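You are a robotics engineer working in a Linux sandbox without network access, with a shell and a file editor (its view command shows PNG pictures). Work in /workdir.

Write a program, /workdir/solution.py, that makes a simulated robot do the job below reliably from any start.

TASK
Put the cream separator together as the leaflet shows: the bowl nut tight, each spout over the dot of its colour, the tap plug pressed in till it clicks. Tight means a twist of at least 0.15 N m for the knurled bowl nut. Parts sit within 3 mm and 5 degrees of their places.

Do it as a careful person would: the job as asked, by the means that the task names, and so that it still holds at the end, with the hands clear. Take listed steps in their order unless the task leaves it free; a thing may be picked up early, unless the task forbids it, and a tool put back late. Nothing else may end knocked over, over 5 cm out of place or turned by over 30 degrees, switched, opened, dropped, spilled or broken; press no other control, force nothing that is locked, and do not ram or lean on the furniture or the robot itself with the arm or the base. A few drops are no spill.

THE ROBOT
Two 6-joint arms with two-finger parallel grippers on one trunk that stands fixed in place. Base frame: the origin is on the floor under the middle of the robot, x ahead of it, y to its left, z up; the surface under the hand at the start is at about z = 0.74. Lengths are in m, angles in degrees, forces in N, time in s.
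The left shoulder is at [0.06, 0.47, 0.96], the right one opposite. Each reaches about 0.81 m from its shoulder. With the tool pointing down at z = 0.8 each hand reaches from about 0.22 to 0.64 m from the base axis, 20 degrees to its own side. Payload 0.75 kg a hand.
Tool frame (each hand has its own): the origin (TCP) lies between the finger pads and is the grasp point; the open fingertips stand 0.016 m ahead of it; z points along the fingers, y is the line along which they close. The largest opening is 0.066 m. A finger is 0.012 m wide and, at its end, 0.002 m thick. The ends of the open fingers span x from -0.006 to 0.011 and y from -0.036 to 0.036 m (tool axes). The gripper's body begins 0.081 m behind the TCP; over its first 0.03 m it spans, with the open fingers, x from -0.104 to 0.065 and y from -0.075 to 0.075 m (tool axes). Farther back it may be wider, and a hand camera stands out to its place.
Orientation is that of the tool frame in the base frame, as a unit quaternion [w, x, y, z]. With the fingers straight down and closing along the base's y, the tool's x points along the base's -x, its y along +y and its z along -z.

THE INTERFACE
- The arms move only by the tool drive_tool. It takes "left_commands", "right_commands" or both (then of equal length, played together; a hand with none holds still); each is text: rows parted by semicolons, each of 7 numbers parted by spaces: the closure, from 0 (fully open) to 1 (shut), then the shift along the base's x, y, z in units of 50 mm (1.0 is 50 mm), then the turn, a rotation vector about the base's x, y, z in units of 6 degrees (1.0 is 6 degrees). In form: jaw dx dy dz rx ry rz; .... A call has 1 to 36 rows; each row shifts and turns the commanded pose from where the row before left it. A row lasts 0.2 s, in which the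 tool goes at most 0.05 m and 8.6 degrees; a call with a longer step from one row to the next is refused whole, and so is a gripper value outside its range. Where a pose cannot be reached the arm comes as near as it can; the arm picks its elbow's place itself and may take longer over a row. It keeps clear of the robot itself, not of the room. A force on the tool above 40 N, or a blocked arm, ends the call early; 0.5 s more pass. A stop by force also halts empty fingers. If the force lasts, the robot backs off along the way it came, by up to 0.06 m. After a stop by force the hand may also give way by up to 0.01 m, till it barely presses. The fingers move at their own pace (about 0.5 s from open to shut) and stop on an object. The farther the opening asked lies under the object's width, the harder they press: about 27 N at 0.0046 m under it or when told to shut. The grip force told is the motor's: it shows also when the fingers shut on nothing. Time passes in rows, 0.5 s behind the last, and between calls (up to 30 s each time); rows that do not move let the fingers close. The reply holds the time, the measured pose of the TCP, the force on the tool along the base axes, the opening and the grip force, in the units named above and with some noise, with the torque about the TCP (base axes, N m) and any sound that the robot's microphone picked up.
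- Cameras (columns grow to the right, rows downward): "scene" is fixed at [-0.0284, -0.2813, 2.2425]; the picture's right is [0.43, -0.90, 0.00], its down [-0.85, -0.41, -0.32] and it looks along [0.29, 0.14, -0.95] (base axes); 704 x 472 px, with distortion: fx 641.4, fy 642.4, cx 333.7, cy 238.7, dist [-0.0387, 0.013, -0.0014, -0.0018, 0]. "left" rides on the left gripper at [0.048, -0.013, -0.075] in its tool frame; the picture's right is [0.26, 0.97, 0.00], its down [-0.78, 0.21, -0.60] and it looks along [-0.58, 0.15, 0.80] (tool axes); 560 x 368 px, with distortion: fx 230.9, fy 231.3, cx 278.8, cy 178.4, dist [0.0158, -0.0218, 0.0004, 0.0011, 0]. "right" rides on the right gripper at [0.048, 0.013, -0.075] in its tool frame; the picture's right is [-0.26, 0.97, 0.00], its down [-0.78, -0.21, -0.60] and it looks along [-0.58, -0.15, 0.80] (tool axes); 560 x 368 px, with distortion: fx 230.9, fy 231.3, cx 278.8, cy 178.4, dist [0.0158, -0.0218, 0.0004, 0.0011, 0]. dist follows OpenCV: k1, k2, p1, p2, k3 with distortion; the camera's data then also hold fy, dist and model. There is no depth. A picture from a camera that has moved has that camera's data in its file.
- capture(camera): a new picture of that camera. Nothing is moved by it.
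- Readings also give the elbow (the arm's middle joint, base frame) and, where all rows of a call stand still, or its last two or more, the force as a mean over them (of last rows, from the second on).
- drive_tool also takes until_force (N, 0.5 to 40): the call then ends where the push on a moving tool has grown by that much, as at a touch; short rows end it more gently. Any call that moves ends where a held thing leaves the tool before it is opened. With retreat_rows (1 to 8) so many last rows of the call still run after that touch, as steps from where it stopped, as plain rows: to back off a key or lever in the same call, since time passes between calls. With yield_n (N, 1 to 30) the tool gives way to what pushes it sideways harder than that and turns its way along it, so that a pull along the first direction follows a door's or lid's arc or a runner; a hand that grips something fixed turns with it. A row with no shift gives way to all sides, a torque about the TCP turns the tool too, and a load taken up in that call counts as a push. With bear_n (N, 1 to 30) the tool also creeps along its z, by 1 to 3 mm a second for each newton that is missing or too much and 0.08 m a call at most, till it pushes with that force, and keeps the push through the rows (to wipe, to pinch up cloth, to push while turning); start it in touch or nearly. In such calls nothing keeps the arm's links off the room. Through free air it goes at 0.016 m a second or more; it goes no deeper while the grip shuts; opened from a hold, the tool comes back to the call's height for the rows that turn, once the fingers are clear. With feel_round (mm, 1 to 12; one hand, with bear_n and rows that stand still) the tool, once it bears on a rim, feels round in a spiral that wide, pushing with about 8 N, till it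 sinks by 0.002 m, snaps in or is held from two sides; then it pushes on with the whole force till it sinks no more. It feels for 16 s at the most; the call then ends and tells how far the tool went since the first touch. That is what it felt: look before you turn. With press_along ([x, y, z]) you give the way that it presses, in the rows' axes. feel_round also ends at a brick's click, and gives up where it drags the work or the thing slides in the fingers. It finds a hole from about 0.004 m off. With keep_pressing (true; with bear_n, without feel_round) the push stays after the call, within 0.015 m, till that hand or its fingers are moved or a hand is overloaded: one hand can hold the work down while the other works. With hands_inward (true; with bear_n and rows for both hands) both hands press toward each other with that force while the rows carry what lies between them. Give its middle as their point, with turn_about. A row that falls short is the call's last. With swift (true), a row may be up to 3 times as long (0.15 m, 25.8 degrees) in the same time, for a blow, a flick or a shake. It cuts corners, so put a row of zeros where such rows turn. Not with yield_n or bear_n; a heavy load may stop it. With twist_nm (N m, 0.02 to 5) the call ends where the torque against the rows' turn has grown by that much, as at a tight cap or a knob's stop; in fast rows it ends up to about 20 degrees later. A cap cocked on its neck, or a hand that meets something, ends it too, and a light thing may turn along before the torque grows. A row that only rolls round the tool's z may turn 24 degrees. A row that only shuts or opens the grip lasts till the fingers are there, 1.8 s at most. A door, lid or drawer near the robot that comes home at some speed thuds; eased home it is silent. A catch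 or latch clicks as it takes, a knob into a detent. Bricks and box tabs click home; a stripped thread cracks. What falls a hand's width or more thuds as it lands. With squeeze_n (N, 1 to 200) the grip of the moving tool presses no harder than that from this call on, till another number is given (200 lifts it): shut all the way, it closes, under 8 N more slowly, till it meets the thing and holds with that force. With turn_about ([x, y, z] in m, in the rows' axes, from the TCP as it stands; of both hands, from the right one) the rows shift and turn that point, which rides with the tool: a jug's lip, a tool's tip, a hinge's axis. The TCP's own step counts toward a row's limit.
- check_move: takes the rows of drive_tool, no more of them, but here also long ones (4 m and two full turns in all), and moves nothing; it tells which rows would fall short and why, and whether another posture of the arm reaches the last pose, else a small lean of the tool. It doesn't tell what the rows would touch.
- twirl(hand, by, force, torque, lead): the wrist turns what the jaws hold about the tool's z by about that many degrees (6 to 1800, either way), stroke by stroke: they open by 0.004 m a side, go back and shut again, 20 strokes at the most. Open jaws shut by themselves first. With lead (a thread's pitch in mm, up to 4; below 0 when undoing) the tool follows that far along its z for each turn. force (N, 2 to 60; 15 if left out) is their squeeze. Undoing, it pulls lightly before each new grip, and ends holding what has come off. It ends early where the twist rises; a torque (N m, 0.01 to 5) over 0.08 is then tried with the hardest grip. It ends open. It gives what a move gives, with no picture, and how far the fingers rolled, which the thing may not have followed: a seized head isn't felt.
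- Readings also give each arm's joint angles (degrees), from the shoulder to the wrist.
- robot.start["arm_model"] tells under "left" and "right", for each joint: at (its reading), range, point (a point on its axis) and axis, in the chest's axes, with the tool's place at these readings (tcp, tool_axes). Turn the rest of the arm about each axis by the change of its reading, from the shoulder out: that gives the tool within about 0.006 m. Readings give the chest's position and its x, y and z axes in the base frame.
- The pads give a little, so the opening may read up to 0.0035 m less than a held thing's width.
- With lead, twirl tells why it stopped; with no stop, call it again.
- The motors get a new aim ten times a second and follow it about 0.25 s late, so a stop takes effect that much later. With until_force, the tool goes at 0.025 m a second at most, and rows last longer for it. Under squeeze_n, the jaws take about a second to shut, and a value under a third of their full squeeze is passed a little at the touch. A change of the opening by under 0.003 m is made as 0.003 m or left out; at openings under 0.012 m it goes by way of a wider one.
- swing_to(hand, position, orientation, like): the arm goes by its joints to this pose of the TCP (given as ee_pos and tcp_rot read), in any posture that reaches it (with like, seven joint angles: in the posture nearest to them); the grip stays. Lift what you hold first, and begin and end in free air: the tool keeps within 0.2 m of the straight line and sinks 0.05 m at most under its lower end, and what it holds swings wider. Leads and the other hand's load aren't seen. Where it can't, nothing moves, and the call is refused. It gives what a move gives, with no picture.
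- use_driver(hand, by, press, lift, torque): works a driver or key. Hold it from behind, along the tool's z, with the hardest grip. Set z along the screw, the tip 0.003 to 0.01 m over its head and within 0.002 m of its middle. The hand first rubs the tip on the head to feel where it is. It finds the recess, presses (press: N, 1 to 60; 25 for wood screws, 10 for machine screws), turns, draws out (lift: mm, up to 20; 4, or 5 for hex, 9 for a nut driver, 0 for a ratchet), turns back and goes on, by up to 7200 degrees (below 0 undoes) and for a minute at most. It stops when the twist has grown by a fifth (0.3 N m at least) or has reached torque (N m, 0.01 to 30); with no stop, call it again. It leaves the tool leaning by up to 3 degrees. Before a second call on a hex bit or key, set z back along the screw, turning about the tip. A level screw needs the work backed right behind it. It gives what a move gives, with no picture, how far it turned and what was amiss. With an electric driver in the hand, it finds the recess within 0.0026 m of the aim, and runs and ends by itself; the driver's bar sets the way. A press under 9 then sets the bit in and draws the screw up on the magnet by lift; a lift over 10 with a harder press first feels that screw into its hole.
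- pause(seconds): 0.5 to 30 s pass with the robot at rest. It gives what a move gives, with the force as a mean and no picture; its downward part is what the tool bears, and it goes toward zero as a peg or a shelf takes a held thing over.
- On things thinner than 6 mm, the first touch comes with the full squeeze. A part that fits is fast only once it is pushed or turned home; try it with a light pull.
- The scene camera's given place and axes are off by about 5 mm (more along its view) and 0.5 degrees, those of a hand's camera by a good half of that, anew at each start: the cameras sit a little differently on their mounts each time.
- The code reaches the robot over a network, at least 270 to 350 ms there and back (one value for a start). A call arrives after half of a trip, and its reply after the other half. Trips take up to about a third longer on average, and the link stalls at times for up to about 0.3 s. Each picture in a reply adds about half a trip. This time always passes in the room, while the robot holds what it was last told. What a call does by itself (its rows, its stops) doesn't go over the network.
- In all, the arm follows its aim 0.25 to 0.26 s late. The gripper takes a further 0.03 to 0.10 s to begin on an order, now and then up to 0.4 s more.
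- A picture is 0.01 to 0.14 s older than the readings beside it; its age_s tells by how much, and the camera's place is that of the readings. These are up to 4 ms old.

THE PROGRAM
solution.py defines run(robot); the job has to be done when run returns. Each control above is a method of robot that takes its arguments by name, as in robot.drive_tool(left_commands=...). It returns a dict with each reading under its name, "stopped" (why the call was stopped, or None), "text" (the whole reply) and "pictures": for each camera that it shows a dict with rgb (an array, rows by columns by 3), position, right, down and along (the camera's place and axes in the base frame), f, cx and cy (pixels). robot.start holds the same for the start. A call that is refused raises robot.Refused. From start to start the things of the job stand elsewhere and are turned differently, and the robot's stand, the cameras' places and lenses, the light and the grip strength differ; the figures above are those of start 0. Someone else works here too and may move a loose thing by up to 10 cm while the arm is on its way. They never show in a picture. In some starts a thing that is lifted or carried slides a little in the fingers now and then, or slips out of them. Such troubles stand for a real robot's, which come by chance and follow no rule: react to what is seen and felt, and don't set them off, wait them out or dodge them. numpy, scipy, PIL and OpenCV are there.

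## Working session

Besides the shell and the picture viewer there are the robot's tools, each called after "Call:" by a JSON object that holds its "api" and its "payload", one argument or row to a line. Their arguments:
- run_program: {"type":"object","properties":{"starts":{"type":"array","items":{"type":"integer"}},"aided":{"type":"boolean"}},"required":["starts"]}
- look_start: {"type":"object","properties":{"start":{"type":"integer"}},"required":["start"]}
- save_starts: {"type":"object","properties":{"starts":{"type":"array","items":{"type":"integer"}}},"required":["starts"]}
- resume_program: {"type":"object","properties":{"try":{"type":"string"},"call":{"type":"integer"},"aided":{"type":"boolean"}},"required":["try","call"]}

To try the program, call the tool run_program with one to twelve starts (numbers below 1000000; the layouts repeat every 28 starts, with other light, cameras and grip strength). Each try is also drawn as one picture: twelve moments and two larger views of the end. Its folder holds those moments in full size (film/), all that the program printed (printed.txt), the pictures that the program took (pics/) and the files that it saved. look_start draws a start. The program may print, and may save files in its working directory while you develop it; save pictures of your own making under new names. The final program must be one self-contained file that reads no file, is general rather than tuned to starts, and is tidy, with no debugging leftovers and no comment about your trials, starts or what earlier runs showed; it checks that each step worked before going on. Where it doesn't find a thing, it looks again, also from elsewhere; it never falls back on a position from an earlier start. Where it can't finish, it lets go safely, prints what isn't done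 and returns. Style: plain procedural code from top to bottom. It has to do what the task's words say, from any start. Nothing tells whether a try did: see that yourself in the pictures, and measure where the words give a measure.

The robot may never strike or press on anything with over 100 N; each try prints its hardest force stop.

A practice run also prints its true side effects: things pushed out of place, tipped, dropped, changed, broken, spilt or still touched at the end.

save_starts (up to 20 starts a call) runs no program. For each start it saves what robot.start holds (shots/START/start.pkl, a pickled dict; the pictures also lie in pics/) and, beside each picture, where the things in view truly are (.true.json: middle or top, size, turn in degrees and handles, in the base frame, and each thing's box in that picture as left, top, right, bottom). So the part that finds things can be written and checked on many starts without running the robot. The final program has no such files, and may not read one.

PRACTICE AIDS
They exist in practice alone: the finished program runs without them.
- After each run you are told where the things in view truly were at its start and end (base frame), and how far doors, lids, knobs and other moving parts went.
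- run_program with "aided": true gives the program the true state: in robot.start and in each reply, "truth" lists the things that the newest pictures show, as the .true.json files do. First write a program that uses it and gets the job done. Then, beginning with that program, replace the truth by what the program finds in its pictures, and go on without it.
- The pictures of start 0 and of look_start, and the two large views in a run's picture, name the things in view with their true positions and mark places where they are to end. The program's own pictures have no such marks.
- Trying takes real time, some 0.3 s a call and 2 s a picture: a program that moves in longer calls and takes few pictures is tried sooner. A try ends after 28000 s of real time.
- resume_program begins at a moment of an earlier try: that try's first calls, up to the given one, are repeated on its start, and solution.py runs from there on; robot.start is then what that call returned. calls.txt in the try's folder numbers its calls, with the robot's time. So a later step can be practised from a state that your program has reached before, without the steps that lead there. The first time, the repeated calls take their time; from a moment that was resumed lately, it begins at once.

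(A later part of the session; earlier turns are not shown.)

```bash
cd /workdir && cat src/i_survey* && cat src/f_find*
```

```text
# ---------------------------------------------------------------- looking round

SURVEY = ((0.27, 0.13, -5), (0.39, 0.13, 0), (0.47, 0.15, 10), (0.5, 0.42, 0), (0.38, 0.42, 0), (0.27, 0.42, -5))
SEARCH_ORDER = ['stand', 'blue spout', 'yellow spout', 'ring', 'top disc', 'tank', 'chamber'] + DISCS + ['hood', 'base', 'float', 'nut', 'holder']


def coverage(view, spots):
    """Which places of a grid over the table lie well within a view."""
    points = carry(invert(camera_pose(view)), spots.reshape(-1, 3))
    shown = np.linalg.norm(points, axis=1) < 0.42
    shown[shown] = uncovered(view, None, points[shown])
    return cv2.blur(shown.reshape(spots.shape[:2]).astype(np.float32), (3, 3)) ** 3


def search(name, views=()):
    """Looks for a thing from one place after another, each time where most shows of what is still unseen."""
    spots, views = table_grid(0.03, 0.01), list(views)
    chances = np.exp(-(np.linalg.norm(spots - pose_of(name)[:3, 3], axis=-1) / 0.13) ** 2) + 0.02
    for view in views:
        chances *= 1 - 0.8 * coverage(view, spots)
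    lookouts = []
    for hand, x, y, azimuth in itertools.product(SIDE, (0.27, 0.38, 0.49, 0.58), (-0.05, 0.1, 0.25, 0.42), (-70, -10, 50)):
        for z in (1.0, 1.12):
            T = frame([x, y * SIDE[hand], z], leaning(azimuth * SIDE[hand] * DEG, 5 * DEG))
            q = readings_for(hand, T)
            if posture_cost(q) < 5 and arm_room(hand, [q])[0] > 0.03:
                lookouts.append((hand, T, coverage(blank_view(hand, q), spots)))
                break
    for tried in range(10):
        hand, T, shown = lookouts.pop(int(np.argmax([(chances * lookout[2]).sum() for lookout in lookouts])))
        make_way(hand, [T])
        ARMS[hand]['jaw'] = 0.0
        travel(hand, T)
        views.append(photograph(hand))
        track_neighbours(views[-1])
        note('search', name, hand, T[:3, 3] / MM)  #dbg
        if find_plug(views, 0.72 - 0.03 * tried) if name == 'plug' else find(views, name, 0.52, True):
            note('found', name, pose_of(name)[:3, 3] / MM)  #dbg
            return True
        chances *= 1 - 0.8 * shown
    return False


def find_dots(views):
    """Turns the stand's frame to where its two coloured dots show."""
    yaws, votes = np.arange(-180, 180, 0.25) * DEG, 0
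    patch = np.array([[x, y, 0] for x in range(-9, 10, 2) for y in range(-9, 10, 2) if np.hypot(x, y) < 9.3]) * MM
    for view in witnesses(views, 'stand'):
        let_wander(view['hand'], view['q'])
        fit = fit_pose(view, 'stand')
        for name in DOTS if fit and fit['quality'] > 0.5 else ():
            points = np.concatenate([carry(fit['T'], (DOTS[name] + patch) @ about_z(yaw).T) for yaw in yaws])
            shares = pixel_values(tint_map(view, TINT[name]), project(view, points)).reshape(len(yaws), -1).mean(1)
            middles = carry(fit['T'], [about_z(yaw) @ DOTS[name] for yaw in yaws])
            votes += (shares * uncovered(view, 'stand', middles) * ~blocked('stand', fit['T'], middles)) ** 4
    demand(np.max(votes) > 0.3, 'the dots are nowhere to be seen')
    note('dots', float(yaws[np.argmax(votes)] / DEG), float(np.max(votes)))  #dbg
    THINGS['stand']['T'] = THINGS['stand']['T'] @ frame(R=about_z(yaws[np.argmax(votes)]))


def find_all(views):
    """Finds first what is plain to see and then, where that leaves room, the rest."""
    for name in SEARCH_ORDER + ['plug']:
        believe(name, frame([0.43, 0, TABLE]), np.zeros(6), kind='disc' if name in DISCS else name)
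        THINGS[name]['lost'] = True
    demand(find(views, 'stand', 0.45) or search('stand', views), 'the stand is nowhere to be seen')
    find_leaflet(views)
    for least, name in itertools.product((0.6, 0.5), SEARCH_ORDER):
        if not known(name):
            find(views, name, least)
            note('find', name, least, known(name), pose_of(name)[:3, 3] / MM)  #dbg


def survey():
    """Photographs the whole table with both hands and finds every part."""
    views = []
    for hand in ('right', 'left'):
        park(other_hand(hand))
        for x, y, tilt in SURVEY:
            travel(hand, frame([x, y * SIDE[hand], 1.0], leaning(0, tilt * DEG)))
            views.append(photograph(hand))
    learn_table_colour(views)
    find_all(views)
    for name in SEARCH_ORDER:
        if not known(name) and name != 'holder':
            demand(search(name, views), 'the %s is nowhere to be seen' % name)
    find_dots(views)
    find_leaflet(views)
    note_rack()
    demand(find_plug(views, 0.7) or search('plug', views), 'the plug is nowhere to be seen')


# ---------------------------------------------------------------- finding things

RACK_LEVEL = {'ring': 18 * MM, 'disc': 19 * MM, 'top disc': 19 * MM}
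TINT = {'stand': 'red', 'ring': 'red', 'blue spout': 'blue', 'yellow spout': 'yellow', 'top disc': 'yellow', 'nut': 'yellow',
        'disc': 'metal', 'base': 'metal', 'hood': 'metal', 'chamber': 'metal', 'tank': 'metal', 'float': 'white',
        'plug': 'white', 'holder': 'wood'}
DISCS = ['disc %d' % number for number in range(1, 7)]


def table_grid(pitch, height=0.0):
    x, y = np.meshgrid(np.arange(0.17, 0.82, pitch), np.arange(-0.76, 0.76, pitch), indexing='ij')
    return np.stack([x, y, np.full_like(x, TABLE + height)], -1)


def to_pixels(view, points):
    return project(view, carry(invert(camera_pose(view)), points))


def hues(rgb):
    rgb = rgb.astype(np.float32) + 8
    return np.stack([np.log(rgb[..., 1] / rgb[..., 0]), np.log(rgb[..., 2] / rgb[..., 0]), np.log(rgb.max(-1))], -1)


def learn_table_colour(views):
    """Colours are judged against the table's, which undoes each camera's cast and the light's."""
    for hand, arm in ARMS.items():
        samples = []
        for view in views:
            if view['hand'] == hand:
                at = to_pixels(view, table_grid(0.01)[6:-14, 15:-15].reshape(-1, 3))
                samples.append(pixel_values(view['rgb'], at[pixel_values(view['clear'], at) > 0]))
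        arm['table colour'] = np.median(hues(np.concatenate(samples)), 0)


def tint_map(view, tint):
    if tint not in view:
        green, blue, bright = np.moveaxis(hues(cv2.GaussianBlur(view['rgb'], (0, 0), 0.7)) - ARMS[view['hand']]['table colour'], -1, 0)
        view[tint] = (view['clear'] * {
            'red': (green < -0.45) & (bright > -1.2),
            'blue': (green > 0.4) & (blue > 1.2),
            'yellow': (green > -0.3) & (blue < 2.3 * np.clip(green, 0, 0.3) - 0.25) & (bright > -0.5),
            'metal': (green > 0.05) & (blue > 0.2) & (blue < 1.0) & (bright > -0.9),
            'white': (green > 0.12) & (blue > 0.35) & (blue < 1.1) & (bright > -0.15),
            'wood': (np.abs(green) < 0.25) & (blue > -0.35) & (blue < 0.35),
            'pale': (green > 0.1) & (blue > 0.35) & (blue < 1.1) & (bright > -0.7),
            'black': (green > -0.25) * np.clip(-2 * bright - 0.8, 0, 1)}[tint]).astype(np.float32)
    return view[tint]


def tint_share(view, name, T):
    kind = THINGS[name]['kind']
    points = surface_points(kind, T)
    points = points[uncovered(view, name, points)]
    return pixel_values(tint_map(view, TINT[kind]), project(view, points)).mean() if len(points) else 0.0


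def accept(view, name, fit, least):
    """Takes a fit into the filter if it is a good one."""
    good = fit is not None and (fit['shown'] > 0.25 or fit['count'] > 60) and fit['quality'] > least and fit['surprise'] < 30
    record('fit', name, fit and {k: v for k, v in fit.items()}, good)  #dbg
    if good:
        absorb(view, name, fit)
    return fit if good else None


def track(view, name, least=0.45, limit=60):
    return accept(view, name, fit_pose(view, name, limit=limit), least)


def track_neighbours(view, skip=None):
    """Sharpens the arm's calibration on the things round about, and notes those that are plainly gone."""
    camera = camera_pose(view)[:3, 3]
    distances = {name: np.linalg.norm(pose_of(name, view)[:3, 3] - camera) for name, thing in THINGS.items()
                 if not thing['lost'] and thing['parent'] is None and name != skip}
    for name in sorted(distances, key=distances.get):
        fit = fit_pose(view, name) if distances[name] < 0.3 else None
        if fit and not accept(view, name, fit, 0.55) and name != 'stand':
            THINGS[name]['lost'] = fit['shown'] > 0.8 and fit['count'] > 40 and fit['quality'] < 0.26
            if THINGS[name]['lost']: note('gone', name, fit['quality'])  #dbg


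def upright_candidates(view, kind, level):
    """Places on the table where a thing of this kind may stand, with their scores, best first."""
    room, tint = invert(camera_pose(view)), tint_map(view, TINT[kind])
    outline = SHAPES[kind][0]['outline']
    middle = outline[:, 1].max() / 2
    tiles = table_grid(0.05, level).reshape(-1, 3)
    near = cv2.blur(tint, (41, 41))
    inside = carry(room, tiles + middle * UP)
    tiles = tiles[(pixel_values(near, project(view, inside)) > 0.01) & (np.linalg.norm(inside, axis=1) < 0.5) & (inside[:, 2] > 0.05)]
    offsets = np.stack(np.meshgrid(*[np.arange(-25, 26, 1.0) * MM] * 2, [0]), -1).reshape(-1, 3)
    found = []
    for tile in tiles:
        T = room @ frame(tile)
        points, tangents = visible_edges(view, kind, T, max(3.0, outline[:, 0].max() / (7 * MM)), 1)
        at, normals = edge_pixels(view, T, points, tangents)
        skin = project(view, surface_points(kind, T))
        centres = project(view, carry(T, offsets + middle * UP))
        shifts = np.rint(centres - centres[len(centres) // 2]).astype(int)
        reach = min(np.abs(shifts).max(), 50)
        share = sum_over_shifts([tint] * len(skin), skin, reach) / len(skin)
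        if share.max() > 0.25:
            scores = cv2.dilate(match_scores(view, at, normals, reach), np.ones((2, 2))) * np.minimum(share / 0.4, 1)
            scores = pixel_values(scores, shifts + reach)
            found.append((scores.max(), frame(tile + offsets[scores.argmax()])))
    return sorted(found, key=lambda candidate: -candidate[0])


def ground(points):
    """The height of what a thing would lie on at these places: the table or the stand's plate."""
    x, y, _ = np.moveaxis(carry(invert(pose_of('stand')), points), -1, 0) / MM
    return TABLE + PLATE[2][1] * MM * ((x > PLATE[0][0]) & (x < PLATE[0][1]) & (np.abs(y) < PLATE[1][1]))


def lying_plug(centre, yaw):
    """The plug's pose as it rests there with its head toward the yaw: its weight as low as the ground lets it be."""
    along, radius = np.array([[0, 8, 16, 26, 36, 46, 56, 64, 70, 76, 81], [4.4, 4.4, 7.6, 5, 5, 5, 5, 11.7, 11.7, 11.7, 11.7]]) * MM
    lowest = ground(centre + np.outer(along - 41 * MM, about_z(yaw)[:, 0])) + radius
    slopes = np.arange(-0.1, 0.3, 0.005)
    heights = (lowest - np.outer(slopes, along - 55 * MM)).max(1)
    slope = slopes[heights.argmin()]
    R = about_z(yaw) @ about_y(np.pi / 2 - slope)
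    return frame(np.r_[centre[:2], heights.min() - 14 * MM * slope] - 41 * MM * R[:, 2], R)


def table_maps(views, grid, wanted):
    """The pictures merged on a grid over the table: how pale and how black each place is, and how well it shows."""
    sums = np.zeros((3,) + wanted.shape, np.float32)
    for view in views:
        points = carry(invert(camera_pose(view)), grid)
        distances = np.linalg.norm(points, axis=-1)
        shown = wanted & (distances < 0.48)
        shown[shown] = uncovered(view, None, points[shown])
        at = project(view, points).astype(np.float32)
        tints = [cv2.remap(tint_map(view, tint), at[..., 0], at[..., 1], cv2.INTER_LINEAR) for tint in ('pale', 'black')]
        sums += np.array(tints + [np.ones(shown.shape)]) * shown * (0.25 / distances) ** 2
    return sums / (sums[2] + 0.1)


def stencil(reach, pitch, yaw):
    """Distances along and across a direction from the middle of a square of grid places, in mm."""
    x, y = np.mgrid[-reach:reach + 1, -reach:reach + 1] * pitch
    return x * np.cos(yaw) + y * np.sin(yaw), np.abs(y * np.cos(yaw) - x * np.sin(yaw))


def share(image, part):
    return cv2.filter2D(image, -1, part / part.sum())


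def find_leaflet(views):
    """The leaflet is an obstacle. Its foot shows behind the stand as a pale strip with bare table before it and at both ends."""
    STATE['leaflet'], grid, best = [], table_grid(5 * MM), 0.25
    pale, _, seen = table_maps(views, grid, grid[..., 0] > pose_of('stand')[0, 3])
    for yaw in np.arange(-20, 21, 2) * DEG:
        along, across = stencil(50, 5, yaw)
        strip, before = (along > 0) & (along < 25), (along > -25) & (along < 0) & (across < 210)
        scores = share(pale, strip & (across < 210)) * share(seen - pale, before) - 0.2 * share(pale, strip & (np.abs(across - 228) < 12))
        scores *= grid[..., 0] > pose_of('stand')[0, 3] + PLATE[0][1] * MM
        if scores.max() > best:
            best, foot = scores.max(), frame(grid.reshape(-1, 3)[scores.argmax()], about_z(yaw) @ about_y(26 * DEG))
            STATE['leaflet'] = [box(foot, (0, 60), (-211, 211), (-20, 310))]
    note('leaflet', float(best), STATE['leaflet'] and (foot[:3, 3] - pose_of('stand')[:3, 3]) / MM)  #dbg


def find_plug(views, least):
    """Searches the table and the stand's plate for a pale stick with a black end."""
    grid, best = table_grid(2.5 * MM), least
    grid[..., 2] = cv2.blur(ground(grid), (17, 17)) + 9 * MM
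    bare = (np.abs(grid - pose_of('stand')[:3, 3] - [0.1, 0, 0]) < [0.29, 0.55, 1]).all(-1)
    for back, half in STATE['rack']:
        bare &= (np.abs(carry(back, grid)) > half + 4 * MM)[..., :2].any(-1)
    for back, half in STATE['leaflet']:
        behind, aside, _ = np.moveaxis(carry(back, grid) + half * [1, 0, 0], -1, 0)
        bare &= (behind < -18 * MM) | (np.abs(aside) > half[1] + np.maximum(behind, 0))
    pale, black, seen = table_maps(views, grid, bare)
    for yaw in np.arange(0, 360, 7.5) * DEG:
        along, across = stencil(22, 2.5, yaw)
        shaft, head = (along > -40) & (along < 21) & (across < 3.5), (np.abs(along - 32) < 8) & (across < 9)
        beside = (along > -52) & (along < 21) & (across < 14) & ((across > 9) | (along < -44))
        stick = np.maximum(share(pale, shaft) - 1.5 * share(pale, beside), 0) / (0.25 + 0.75 * share(seen, shaft))
        scores = np.sqrt(stick * np.maximum(share(black - pale, head) + 0.15, 0) / (0.4 + 0.75 * share(seen, head)))
        if scores.max() > best:
            best = scores.max()
            believe('plug', lying_plug(grid.reshape(-1, 3)[scores.argmax()], yaw), loose_spread('plug', 3))
    note('plug score', float(best), footprint('plug')[0] / MM, pose_of('plug')[:3, 2])  #dbg
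    return known('plug')


def pipe_yaw(view, name, T, limit):
    """How far a spout's pipe has swung from the pose T, by where its colour shows round the cup, and how surely."""
    yaws, seen = np.arange(-limit, limit, 2) * DEG, invert(camera_pose(view)) @ T
    axis = carry(SHAPES[name][1]['place'], np.outer(np.arange(62, 114, 4) * MM, UP))
    points = np.concatenate([axis @ about_z(yaw).T for yaw in yaws])
    free = uncovered(view, name, carry(seen, points)) & ~hidden(points, invert(seen)[:3, 3], SHAPES[name][0]['outline'] * 1.06)
    coloured = pixel_values(tint_map(view, TINT[name]), project(view, carry(seen, points))) * free
    shares = coloured.reshape(len(yaws), -1).sum(1) / (free.reshape(len(yaws), -1).sum(1) + 3)
    shares = np.convolve(shares, [0.1, 0.25, 0.3, 0.25, 0.1], 'same')
    return yaws[shares.argmax()], shares.max()


def footprint(name):
    """Where a thing's middle is, and how far round that nothing else can stand."""
    kind = THINGS[name]['kind']
    if kind == 'plug':
        return carry(pose_of(name), 41 * MM * UP), 8 * MM
    return pose_of(name)[:3, 3], SHAPES[kind][0]['outline'][:, 0].max()


def crowded(name):
    centre, radius = footprint(name)
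    others = [footprint(other) for other, thing in THINGS.items() if other != name and not thing['lost'] and thing['parent'] is None]
    return any(np.linalg.norm((centre - middle)[:2]) < 0.8 * (radius + size) for middle, size in others)


def loose_spread(kind, sideways, disturbed=False):
    """How far a thing may be from where it is supposed to stand."""
    if kind == 'plug':
        return spread_of(sideways, 0.7, 1.2, 8)
    yaw = 3 if kind in DOTS else 0
    return spread_of(sideways, 4, 4, yaw) if disturbed else spread_of(sideways, 0.5 if kind in RACK_LEVEL else 0.2, 0.3, yaw)


def likeness(view, name, limit):
    """How well a picture shows a thing near where it is believed to be, with the fit; None if it would not show."""
    let_wander(view['hand'], view['q'])
    fit = fit_pose(view, name, limit=limit)
    if fit is None or fit['shown'] < 0.27:
        return None
    return fit['quality'] * min(fit['shown'] + 0.55, 1) * min(tint_share(view, name, fit['T']) / 0.35, 1) * (fit['surprise'] < 30), fit


def witnesses(views, name):
    """The pictures that were taken near a thing, the nearest first."""
    distances = [np.linalg.norm(camera_pose(view)[:3, 3] - pose_of(name)[:3, 3]) for view in views]
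    return [views[index] for index in np.argsort(distances) if distances[index] < 0.48]


def try_candidate(views, name, T, view, disturbed):
    """How well the pictures agree that a thing stands at this pose, and the pose made better."""
    kind = THINGS[name]['kind']
    believe(name, T, loose_spread(kind, 30, disturbed))
    if crowded(name):
        return None
    if name in DOTS:
        yaw, sureness = pipe_yaw(view, name, T, 184)
        believe(name, T @ frame(R=about_z(yaw)), loose_spread(kind, 30, disturbed))
        if sureness < 0.35:
            return None
    merit, fit = likeness(view, name, 5) or (0, None)
    if merit < 0.4:
        return 0, T
    step = STATE['P'] @ predict(view, name)[1].T @ fit['pull']
    T, merits = nudged(THINGS[name]['T'], step[THINGS[name]['slot']]), [merit]
    believe(name, T, loose_spread(kind, 2, disturbed))
    for other in witnesses([other for other in views if other is not view], name):
        if len(merits) < 4:
            merits += (likeness(other, name, 60) or ())[:1]
    merits = sorted(merits)[-3:]
    return (sum(merits) + 0.2) / (len(merits) + 0.5), T


def find(views, name, least, disturbed=False):
    """Searches the pictures for a thing, or the newest of them for one that is not where it should be."""
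    thing, candidates = THINGS[name], []
    kind, last = thing['kind'], pose_of(name)
    for view, level in itertools.product(views[-1:] if disturbed else views, {RACK_LEVEL.get(kind, 0.0)} | ({0.0} if disturbed else set())):
        candidates += [(score, T, view) for score, T in upright_candidates(view, kind, level) if score > 0.07]
    tried = []
    for _, T, view in sorted(candidates, key=lambda candidate: -candidate[0]):
        repeats = [merit for merit, other, _ in tried if np.linalg.norm(other[:3, 3] - T[:3, 3]) < 0.015]
        result = None if len(repeats) > 3 or any(repeats) else try_candidate(views, name, T, view, disturbed)
        if result:
            tried.append((*result, view))
            if result[0] > 0.7 or len(tried) == 24:
                break
    merit, T, view = max(tried, key=lambda trial: trial[0], default=(0, None, None))
    record('find', name, [(round(t[0], 2), t[1][:2, 3].round(3)) for t in tried])  #dbg
    believe(name, T if merit > least else last, loose_spread(kind, 30, disturbed))
    thing['lost'] = merit <= least
    if merit > least:
        for other in [view] + witnesses([other for other in views if other is not view], name):
            let_wander(other['hand'], other['q'])
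            track(other, name, 0.5, 5 if other is view else 60)
    return merit > least
```

```bash
cd /workdir && cat src/d_belief* && cat src/n_job* && cat src/z_run.py && cat dev/lib.py && W=170 dev/n.sh 032_start68 | head -n 70
```

```text
# ---------------------------------------------------------------- what is known, as one Kalman filter

# An arm's errors: joint offsets, their wander with posture, sag, the camera's mount, the shoulder's place.
OFFSET, WANDER, SAG, MOUNT, ROOT = slice(0, 6), slice(6, 12), slice(12, 16), slice(16, 22), slice(22, 25)
ARM_SPREAD = np.r_[np.array([0.8, 0.8, 0.8, 2.5, 3, 3]) * DEG, np.array([0.08, 0.08, 0.1, 0.15, 0.15, 0.15]) * DEG,
                   np.full(4, 0.4 * DEG), np.full(3, 3 * MM), np.full(3, 0.2 * DEG), np.full(3, 1 * MM)]


def new_slot(spread):
    old = STATE['P']
    STATE['P'] = np.pad(old, (0, len(spread)))
    STATE['P'][len(old):, len(old):] = np.diag(np.square(spread))
    return np.arange(len(old), len(old) + len(spread))


def spread_of(sideways, upward, tilt, yaw=0.0):
    return np.array([sideways * MM, sideways * MM, upward * MM, tilt * DEG, tilt * DEG, yaw * DEG])


def believe(name, T, spread, parent=None, kind=None):
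    """Sets a thing's pose afresh, in the room or relative to a hand or to another thing."""
    if name not in THINGS:
        THINGS[name] = {'kind': kind or name, 'slot': new_slot(spread)}
    slot = THINGS[name]['slot']
    THINGS[name].update(T=T, parent=parent, lost=False)
    STATE['P'][slot] = 0
    STATE['P'][:, slot] = 0
    STATE['P'][np.ix_(slot, slot)] = np.diag(np.square(spread)) if np.ndim(spread) == 1 else spread


def known(name):
    return name in THINGS and not THINGS[name]['lost']


def joint_errors(hand, q):
    errors = ARMS[hand]['errors']
    return errors[OFFSET] + errors[WANDER] + np.r_[0, errors[SAG], 0] * gravity_levers(hand, q)


def tool_pose(hand, q=None):
    """Where the tool truly is at these readings."""
    q = ARMS[hand]['q'] if q is None else q
    return shifted(forward(hand, q + joint_errors(hand, q)), ARMS[hand]['errors'][ROOT])


def readings_for(hand, T):
    """The joint readings at which the tool truly has this pose, or None."""
    true = inverse(hand, shifted(T, -ARMS[hand]['errors'][ROOT]))
    return None if true is None else true - joint_errors(hand, true - ARMS[hand]['errors'][OFFSET])


def camera_mount(hand):
    return nudged(ARMS[hand]['mount'], ARMS[hand]['errors'][MOUNT])


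def camera_pose(view):
    return tool_pose(view['hand'], view['q']) @ camera_mount(view['hand'])


def pose_of(name, view=None):
    """The pose of a thing or a hand in the room, now or when the picture was taken."""
    if name is None:
        return frame()
    if name in ARMS:
        return tool_pose(name, view['q'] if view and view['hand'] == name else None)
    return pose_of(THINGS[name]['parent'], view) @ THINGS[name]['T']


def step_twists(R, centre):
    """Twists about the room's origin for shifts along the axes R and turns about them through a centre."""
    return np.block([[R, cross_matrix(centre) @ R], [np.zeros((3, 3)), R]])


def twists(name, view):
    """How each number in the filter moves a thing or a hand."""
    out = np.zeros((6, len(STATE['P'])))
    if name in ARMS:
        q, slot = view['q'] if view['hand'] == name else ARMS[name]['q'], ARMS[name]['slot']
        _, axes, pivots = linkage(name, q + joint_errors(name, q))
        joints = np.hstack([np.cross(pivots, axes), axes]).T
        out[:, slot[OFFSET]] = out[:, slot[WANDER]] = joints
        out[:, slot[SAG]] = (joints * gravity_levers(name, q))[:, 1:5]
        out[:3, slot[ROOT]] = np.eye(3)
    elif name is not None:
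        parent = THINGS[name]['parent']
        out = twists(parent, view)
        out[:, THINGS[name]['slot']] = step_twists(pose_of(parent, view)[:3, :3], pose_of(name, view)[:3, 3])
    return out


def predict(view, name):
    """The pose of a thing or a hand in the camera's frame, and how the filter's numbers nudge it."""
    hand, camera, T = view['hand'], camera_pose(view), pose_of(name, view)
    relative = twists(name, view) - twists(hand, view)
    relative[:, ARMS[hand]['slot'][MOUNT]] -= step_twists(tool_pose(hand, view['q'])[:3, :3], camera[:3, 3])
    return invert(camera) @ T, np.linalg.solve(step_twists(camera[:3, :3], T[:3, 3]), relative)


def correct(step):
    for arm in ARMS.values():
        arm['errors'] = arm['errors'] + step[arm['slot']]
    for thing in THINGS.values():
        thing['T'] = nudged(thing['T'], step[thing['slot']])


def absorb(view, name, fit):
    """Updates the filter with a pose fitted in a picture."""
    P, H, total = STATE['P'], fit['information'], np.zeros(len(STATE['P']))
    for _ in range(3):
        T, A = predict(view, name)
        gain = P @ A.T @ np.linalg.inv(np.eye(6) + H @ A @ P @ A.T)
        step = gain @ (fit['pull'] + H @ (difference(fit['T'], T) + A @ total)) - total
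        correct(step)
        total += step
        if np.abs(step).max() < 0.003:
            break
    P = P - gain @ H @ A @ P
    STATE['P'] = (P + P.T) / 2


def let_wander(hand, q):
    """The part of an arm's error that goes with its posture is forgotten as the arm moves."""
    arm = ARMS[hand]
    kept = np.exp(-np.linalg.norm(q - arm['seen_at']) / (50 * DEG) - 0.03)
    slot = arm['slot'][WANDER]
    arm['errors'][WANDER] *= kept
    STATE['P'][slot] *= kept
    STATE['P'][:, slot] *= kept
    STATE['P'][slot, slot] += (1 - kept ** 2) * ARM_SPREAD[WANDER] ** 2
    arm['seen_at'] = q


# ---------------------------------------------------------------- the job

def find_missing():
    for name in missing():
        demand(search(name), 'the %s is nowhere to be seen' % name)


def fit_part(name):
    """One try at bringing a part home from where it is."""
    if (name not in THINGS or THINGS[name]['parent'] == 'stand') and inspect(name):
        return
    find_missing()
    if not mounted(name):
        bring_within_reach(name)
    plans = picking(name, homing(name), pose_of(name))
    demand(plans, 'no hand can bring it home')
    plan = plans[0]
    note('plan', name, plan['hand'], int(plan['tilt']), plan['cost'])  #dbg
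    forget_load(name)
    take(name, plan)
    if name == 'plug':
        STATE['heard'] = ''
    put(name, plan)
    let_go(name, 'stand')
    demand(inspect(name, (other_hand(plan['hand']), plan['hand'])), 'it does not sit right')
    if name == 'hood':
        for inner in filter(mounted, DISCS + ['top disc', 'ring']):
            del THINGS[inner]


def forget_load(name):
    """The float rides in the chamber and the plug in the tank; they are looked for again when those are back."""
    load = {'chamber': 'float', 'tank': 'plug'}.get(name)
    if load in THINGS and THINGS[load]['parent'] == 'stand':
        del THINGS[load]


def take_off(name):
    """Takes a cup off the machine and back to its place on the table."""
    forget_load(name)
    goal = THINGS[name]['origin']
    plans = placing(name, picking(name, all_holds(name), pose_of(name)), goal, 0.05)
    demand(plans, 'no hand can take off the ' + name)
    note('take off', name, plans[0]['hand'], plans[0]['cost'])  #dbg
    move_aside(name, dict(plans[0], goal=goal))


def mend_stack(fitted):
    """Where a cup has jumped out of its seat, takes off what lies on it and builds up again."""
    cups = [name for name in CUPS if name in fitted]
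    on_machine = lambda name: THINGS[name]['parent'] == 'stand'
    if not cups or on_machine(cups[-1]) and inspect(cups[-1]):
        return
    first = next((name for name in cups if not (on_machine(name) and inspect(name))), cups[-1])
    note('MEND from', first)  #dbg
    upper = list(filter(on_machine, CUPS[CUPS.index(first) + 1:]))
    for name in upper:
        inspect(name)
    for name in filter(mounted, reversed(upper)):
        take_off(name)
    for name in fitted[fitted.index(first):]:
        fit_part(name)


def lay_out_plug():
    """The cups will be in the way later, so a plug that lies badly is moved before they go on."""
    find_missing()
    bring_within_reach('plug')


def draw_back(hand):
    """Opens an empty hand a little and takes it out of any tight place."""
    if arm_room(hand, [ARMS[hand]['q']])[0] < 15 * MM or ARMS[hand]['jaw'] == 1:
        set_jaw(hand, max(ARMS[hand]['width'] + 0.012, 0.02))
        T = tool_pose(hand)
        ways = [line(hand, goal, 0.008) for goal in (backed(T, 0.06), shifted(T, 0.06 * UP))]
        move(hand, max(filter(None, ways), key=lambda way: np.minimum(arm_room(hand, way), 10 * MM).mean(), default=None))


def free_hands():
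    """Empties the hands after a try that went wrong."""
    for hand in SIDE:
        relax(hand)
    for hand in sorted(SIDE, key=lambda hand: -tool_pose(hand)[2, 3]):
        name = held_by(hand)
        if name and holds(hand, THINGS[name]['grip']):
            put_back(name)
            continue
        if name:
            over_machine = np.linalg.norm((pose_of(name) - pose_of('stand'))[:2, 3]) < 0.04
            adopt(name, 'stand' if over_machine else None)
            THINGS[name]['lost'] = True
        draw_back(hand)


def persist(step, names, fitted):
    """Does a step; where that goes wrong, it frees the hands, sees to the parts fitted so far and tries again."""
    for attempt in range(6):
        try:
            if attempt:
                free_hands()
                mend_stack(fitted)
            return step(*names)
        except Exception as error:
            trouble = error
            import traceback; note('TROUBLE', step.__name__, names, str(error), '' if isinstance(error, RuntimeError) else traceback.format_exc()); print(step.__name__, *names, error)  #dbg
            photograph('left'); photograph('right')  #dbg
    raise trouble


def steps():
    """The job in the leaflet's order: what each step is to achieve, the step and its part."""
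    for name in SEATS:
        if name == 'blue spout':
            yield 'bring the plug within reach', lay_out_plug, ()
        yield 'fit the ' + name, fit_part, (name,)
        if name == 'nut':
            yield 'tighten the nut', tighten, ()
        if name == 'plug':
            yield 'press in the plug', press_plug, ()
        if name in DOTS or name == 'plug':
            yield 'set the spouts over their dots', set_spouts, ()


def run(robot):
    start_up(robot)
    to_do, fitted = [('find the parts', survey, ())] + list(steps()), []
    try:
        while to_do:
            _, step, names = to_do[0]
            persist(step, names, fitted)
            fitted += names
            to_do.pop(0)
    except Exception as trouble:
        print('Stopped: %s. Not done: %s.' % (trouble, ', '.join(dict.fromkeys(aim for aim, _, _ in to_do))))
    for clear_away, arguments in (free_hands, ()), (park, ('right',)), (park, ('left',)):
        try:
            clear_away(*arguments)
        except Exception as trouble:
            print('The hands may not be clear: %s.' % trouble)
import sys, glob, json, types
sys.path.insert(0, '/workdir/dev')
from mont import mont
for _f in sorted(glob.glob('/workdir/src/*.py')):
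    exec(compile(open(_f).read(), _f, 'exec'))
    if 'a_geo' in _f: exec(open('/workdir/dev/dbg.py').read())
def restore(snap):
    a, t, s = copy.deepcopy(snap); ARMS.clear(); ARMS.update(a); THINGS.clear(); THINGS.update(t); STATE.update(s); STATE['P'] = STATE['P'].astype(float); STATE.setdefault('missed', [])
def draw(view, fits, scale=2, gamma=0.7, text=None):
    im = cv2.resize((255 * (view['rgb'][..., ::-1] / 255.) ** gamma).astype(np.uint8), None, fx=scale, fy=scale, interpolation=cv2.INTER_CUBIC)
    for f in fits:
        if f:
            for u, g in zip(*f['drawn']): cv2.circle(im, tuple(int(x) for x in np.rint((u + .5) * scale - .5)), 1, (0, 255, 0) if g > 0.4 else (255, 0, 255), -1)
    im = cv2.rotate(im, cv2.ROTATE_180)
    if text: cv2.putText(im, text, (6, 24), 0, 0.7, (0, 255, 255), 2)
    return im
KIND = {'bowl base': 'base', 'sealing ring': 'ring', 'cone disc': 'disc', 'brass top disc': 'top disc', 'bowl hood': 'hood', 'skim milk spout': 'blue spout', 'cream spout': 'yellow spout', 'float chamber': 'chamber', 'milk float': 'float', 'milk tank': 'tank', 'knurled bowl nut': 'nut', 'tap plug': 'plug', 'tap stand': 'holder'}
def load_log(run): return pickle.load(open((glob.glob('/workdir/runs/' + run.rstrip('*')) or glob.glob(f'/workdir/runs/{run}'))[0] + '/log.pkl', 'rb'))
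def survey_views(L, n=12):
    P = [e for e in L if e[0] == 'picture'][:n]; restore(P[0][3]); V = []
    for e in P:
        for h in SIDE: ARMS[h]['q'] = e[3][0][h]['q']; ARMS[h]['width'] = e[3][0][h]['width']
        V.append(make_view(e[1], e[2]))
    return V
def overlay(view, names=None, scale=2, text=None, gamma=0.7):
    fits = []
    for name in names or THINGS:
        if THINGS[name]['lost']: continue
        T = predict(view, name)[0]
        if T[2, 3] < -0.1 or np.linalg.norm(T[:3, 3]) > 0.6: continue
        p, t = visible_edges(view, THINGS[name]['kind'], T); p = p[uncovered(view, name, carry(T, p))]
        fits.append({'drawn': (project(view, carry(T, p)), np.ones(len(p)))})
    return draw(view, fits, scale, gamma, text)
def plot(xs, ys, cs=None, title='', size=(330, 220), ylim=None, ystep=0.5):
    im = np.full((size[1], size[0], 3), 255, np.uint8); xs = np.asarray(xs, float); ys = np.asarray(ys, float)
    lo, hi = ylim or (ys.min() - 1e-3, ys.max() + 1e-3)
    X = lambda x: int(30 + (x - xs.min()) / (np.ptp(xs) + 1e-9) * (size[0] - 36)); Y = lambda y: int(size[1] - 6 - (y - lo) / (hi - lo) * (size[1] - 26))
    for g in np.arange(np.ceil(lo / ystep) * ystep, hi, ystep):
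        cv2.line(im, (30, Y(g)), (size[0], Y(g)), (220, 220, 220)); cv2.putText(im, '%g' % round(g, 3), (0, Y(g) + 3), 0, 0.35, (0, 0, 0))
    for i, (x, y) in enumerate(zip(xs, ys)): cv2.circle(im, (X(x), Y(y)), 2, (0, 0, 0) if cs is None else cs[i], -1)
    cv2.putText(im, title, (32, 13), 0, 0.45, (0, 0, 0)); return im
def at_call(L, call):
    """Restores the state at a picture and gives its view and truth."""
    e = [e for e in L if e[0] == 'picture' and e[5] == call][0]
    restore(e[3]); STATE.setdefault('heard', '')
    for a in ARMS.values(): a.setdefault('borne', 0)
    t = e[4]
    return make_view(e[1], e[2]), e[1], (t['things'] if isinstance(t, dict) else t)
== /workdir/runs/032_start68
26 leaflet 0.62 [220.8 282.1 0. ]
28 search blue spout left [380. 100. 1000.]
30 search blue spout left [490. 100. 1000.]
32 search blue spout right [270. 50. 1000.]
34 search blue spout right [270. 50. 1000.]
36 search blue spout right [580. -250. 1000.]
38 search blue spout left [270. 100. 1000.]
40 search blue spout right [490. -250. 1000.]
42 search blue spout left [380. 100. 1000.]
44 search blue spout right [270. -100. 1000.]
46 search blue spout left [380. 100. 1000.]
46 CRASH Traceback (most recent call last):
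```

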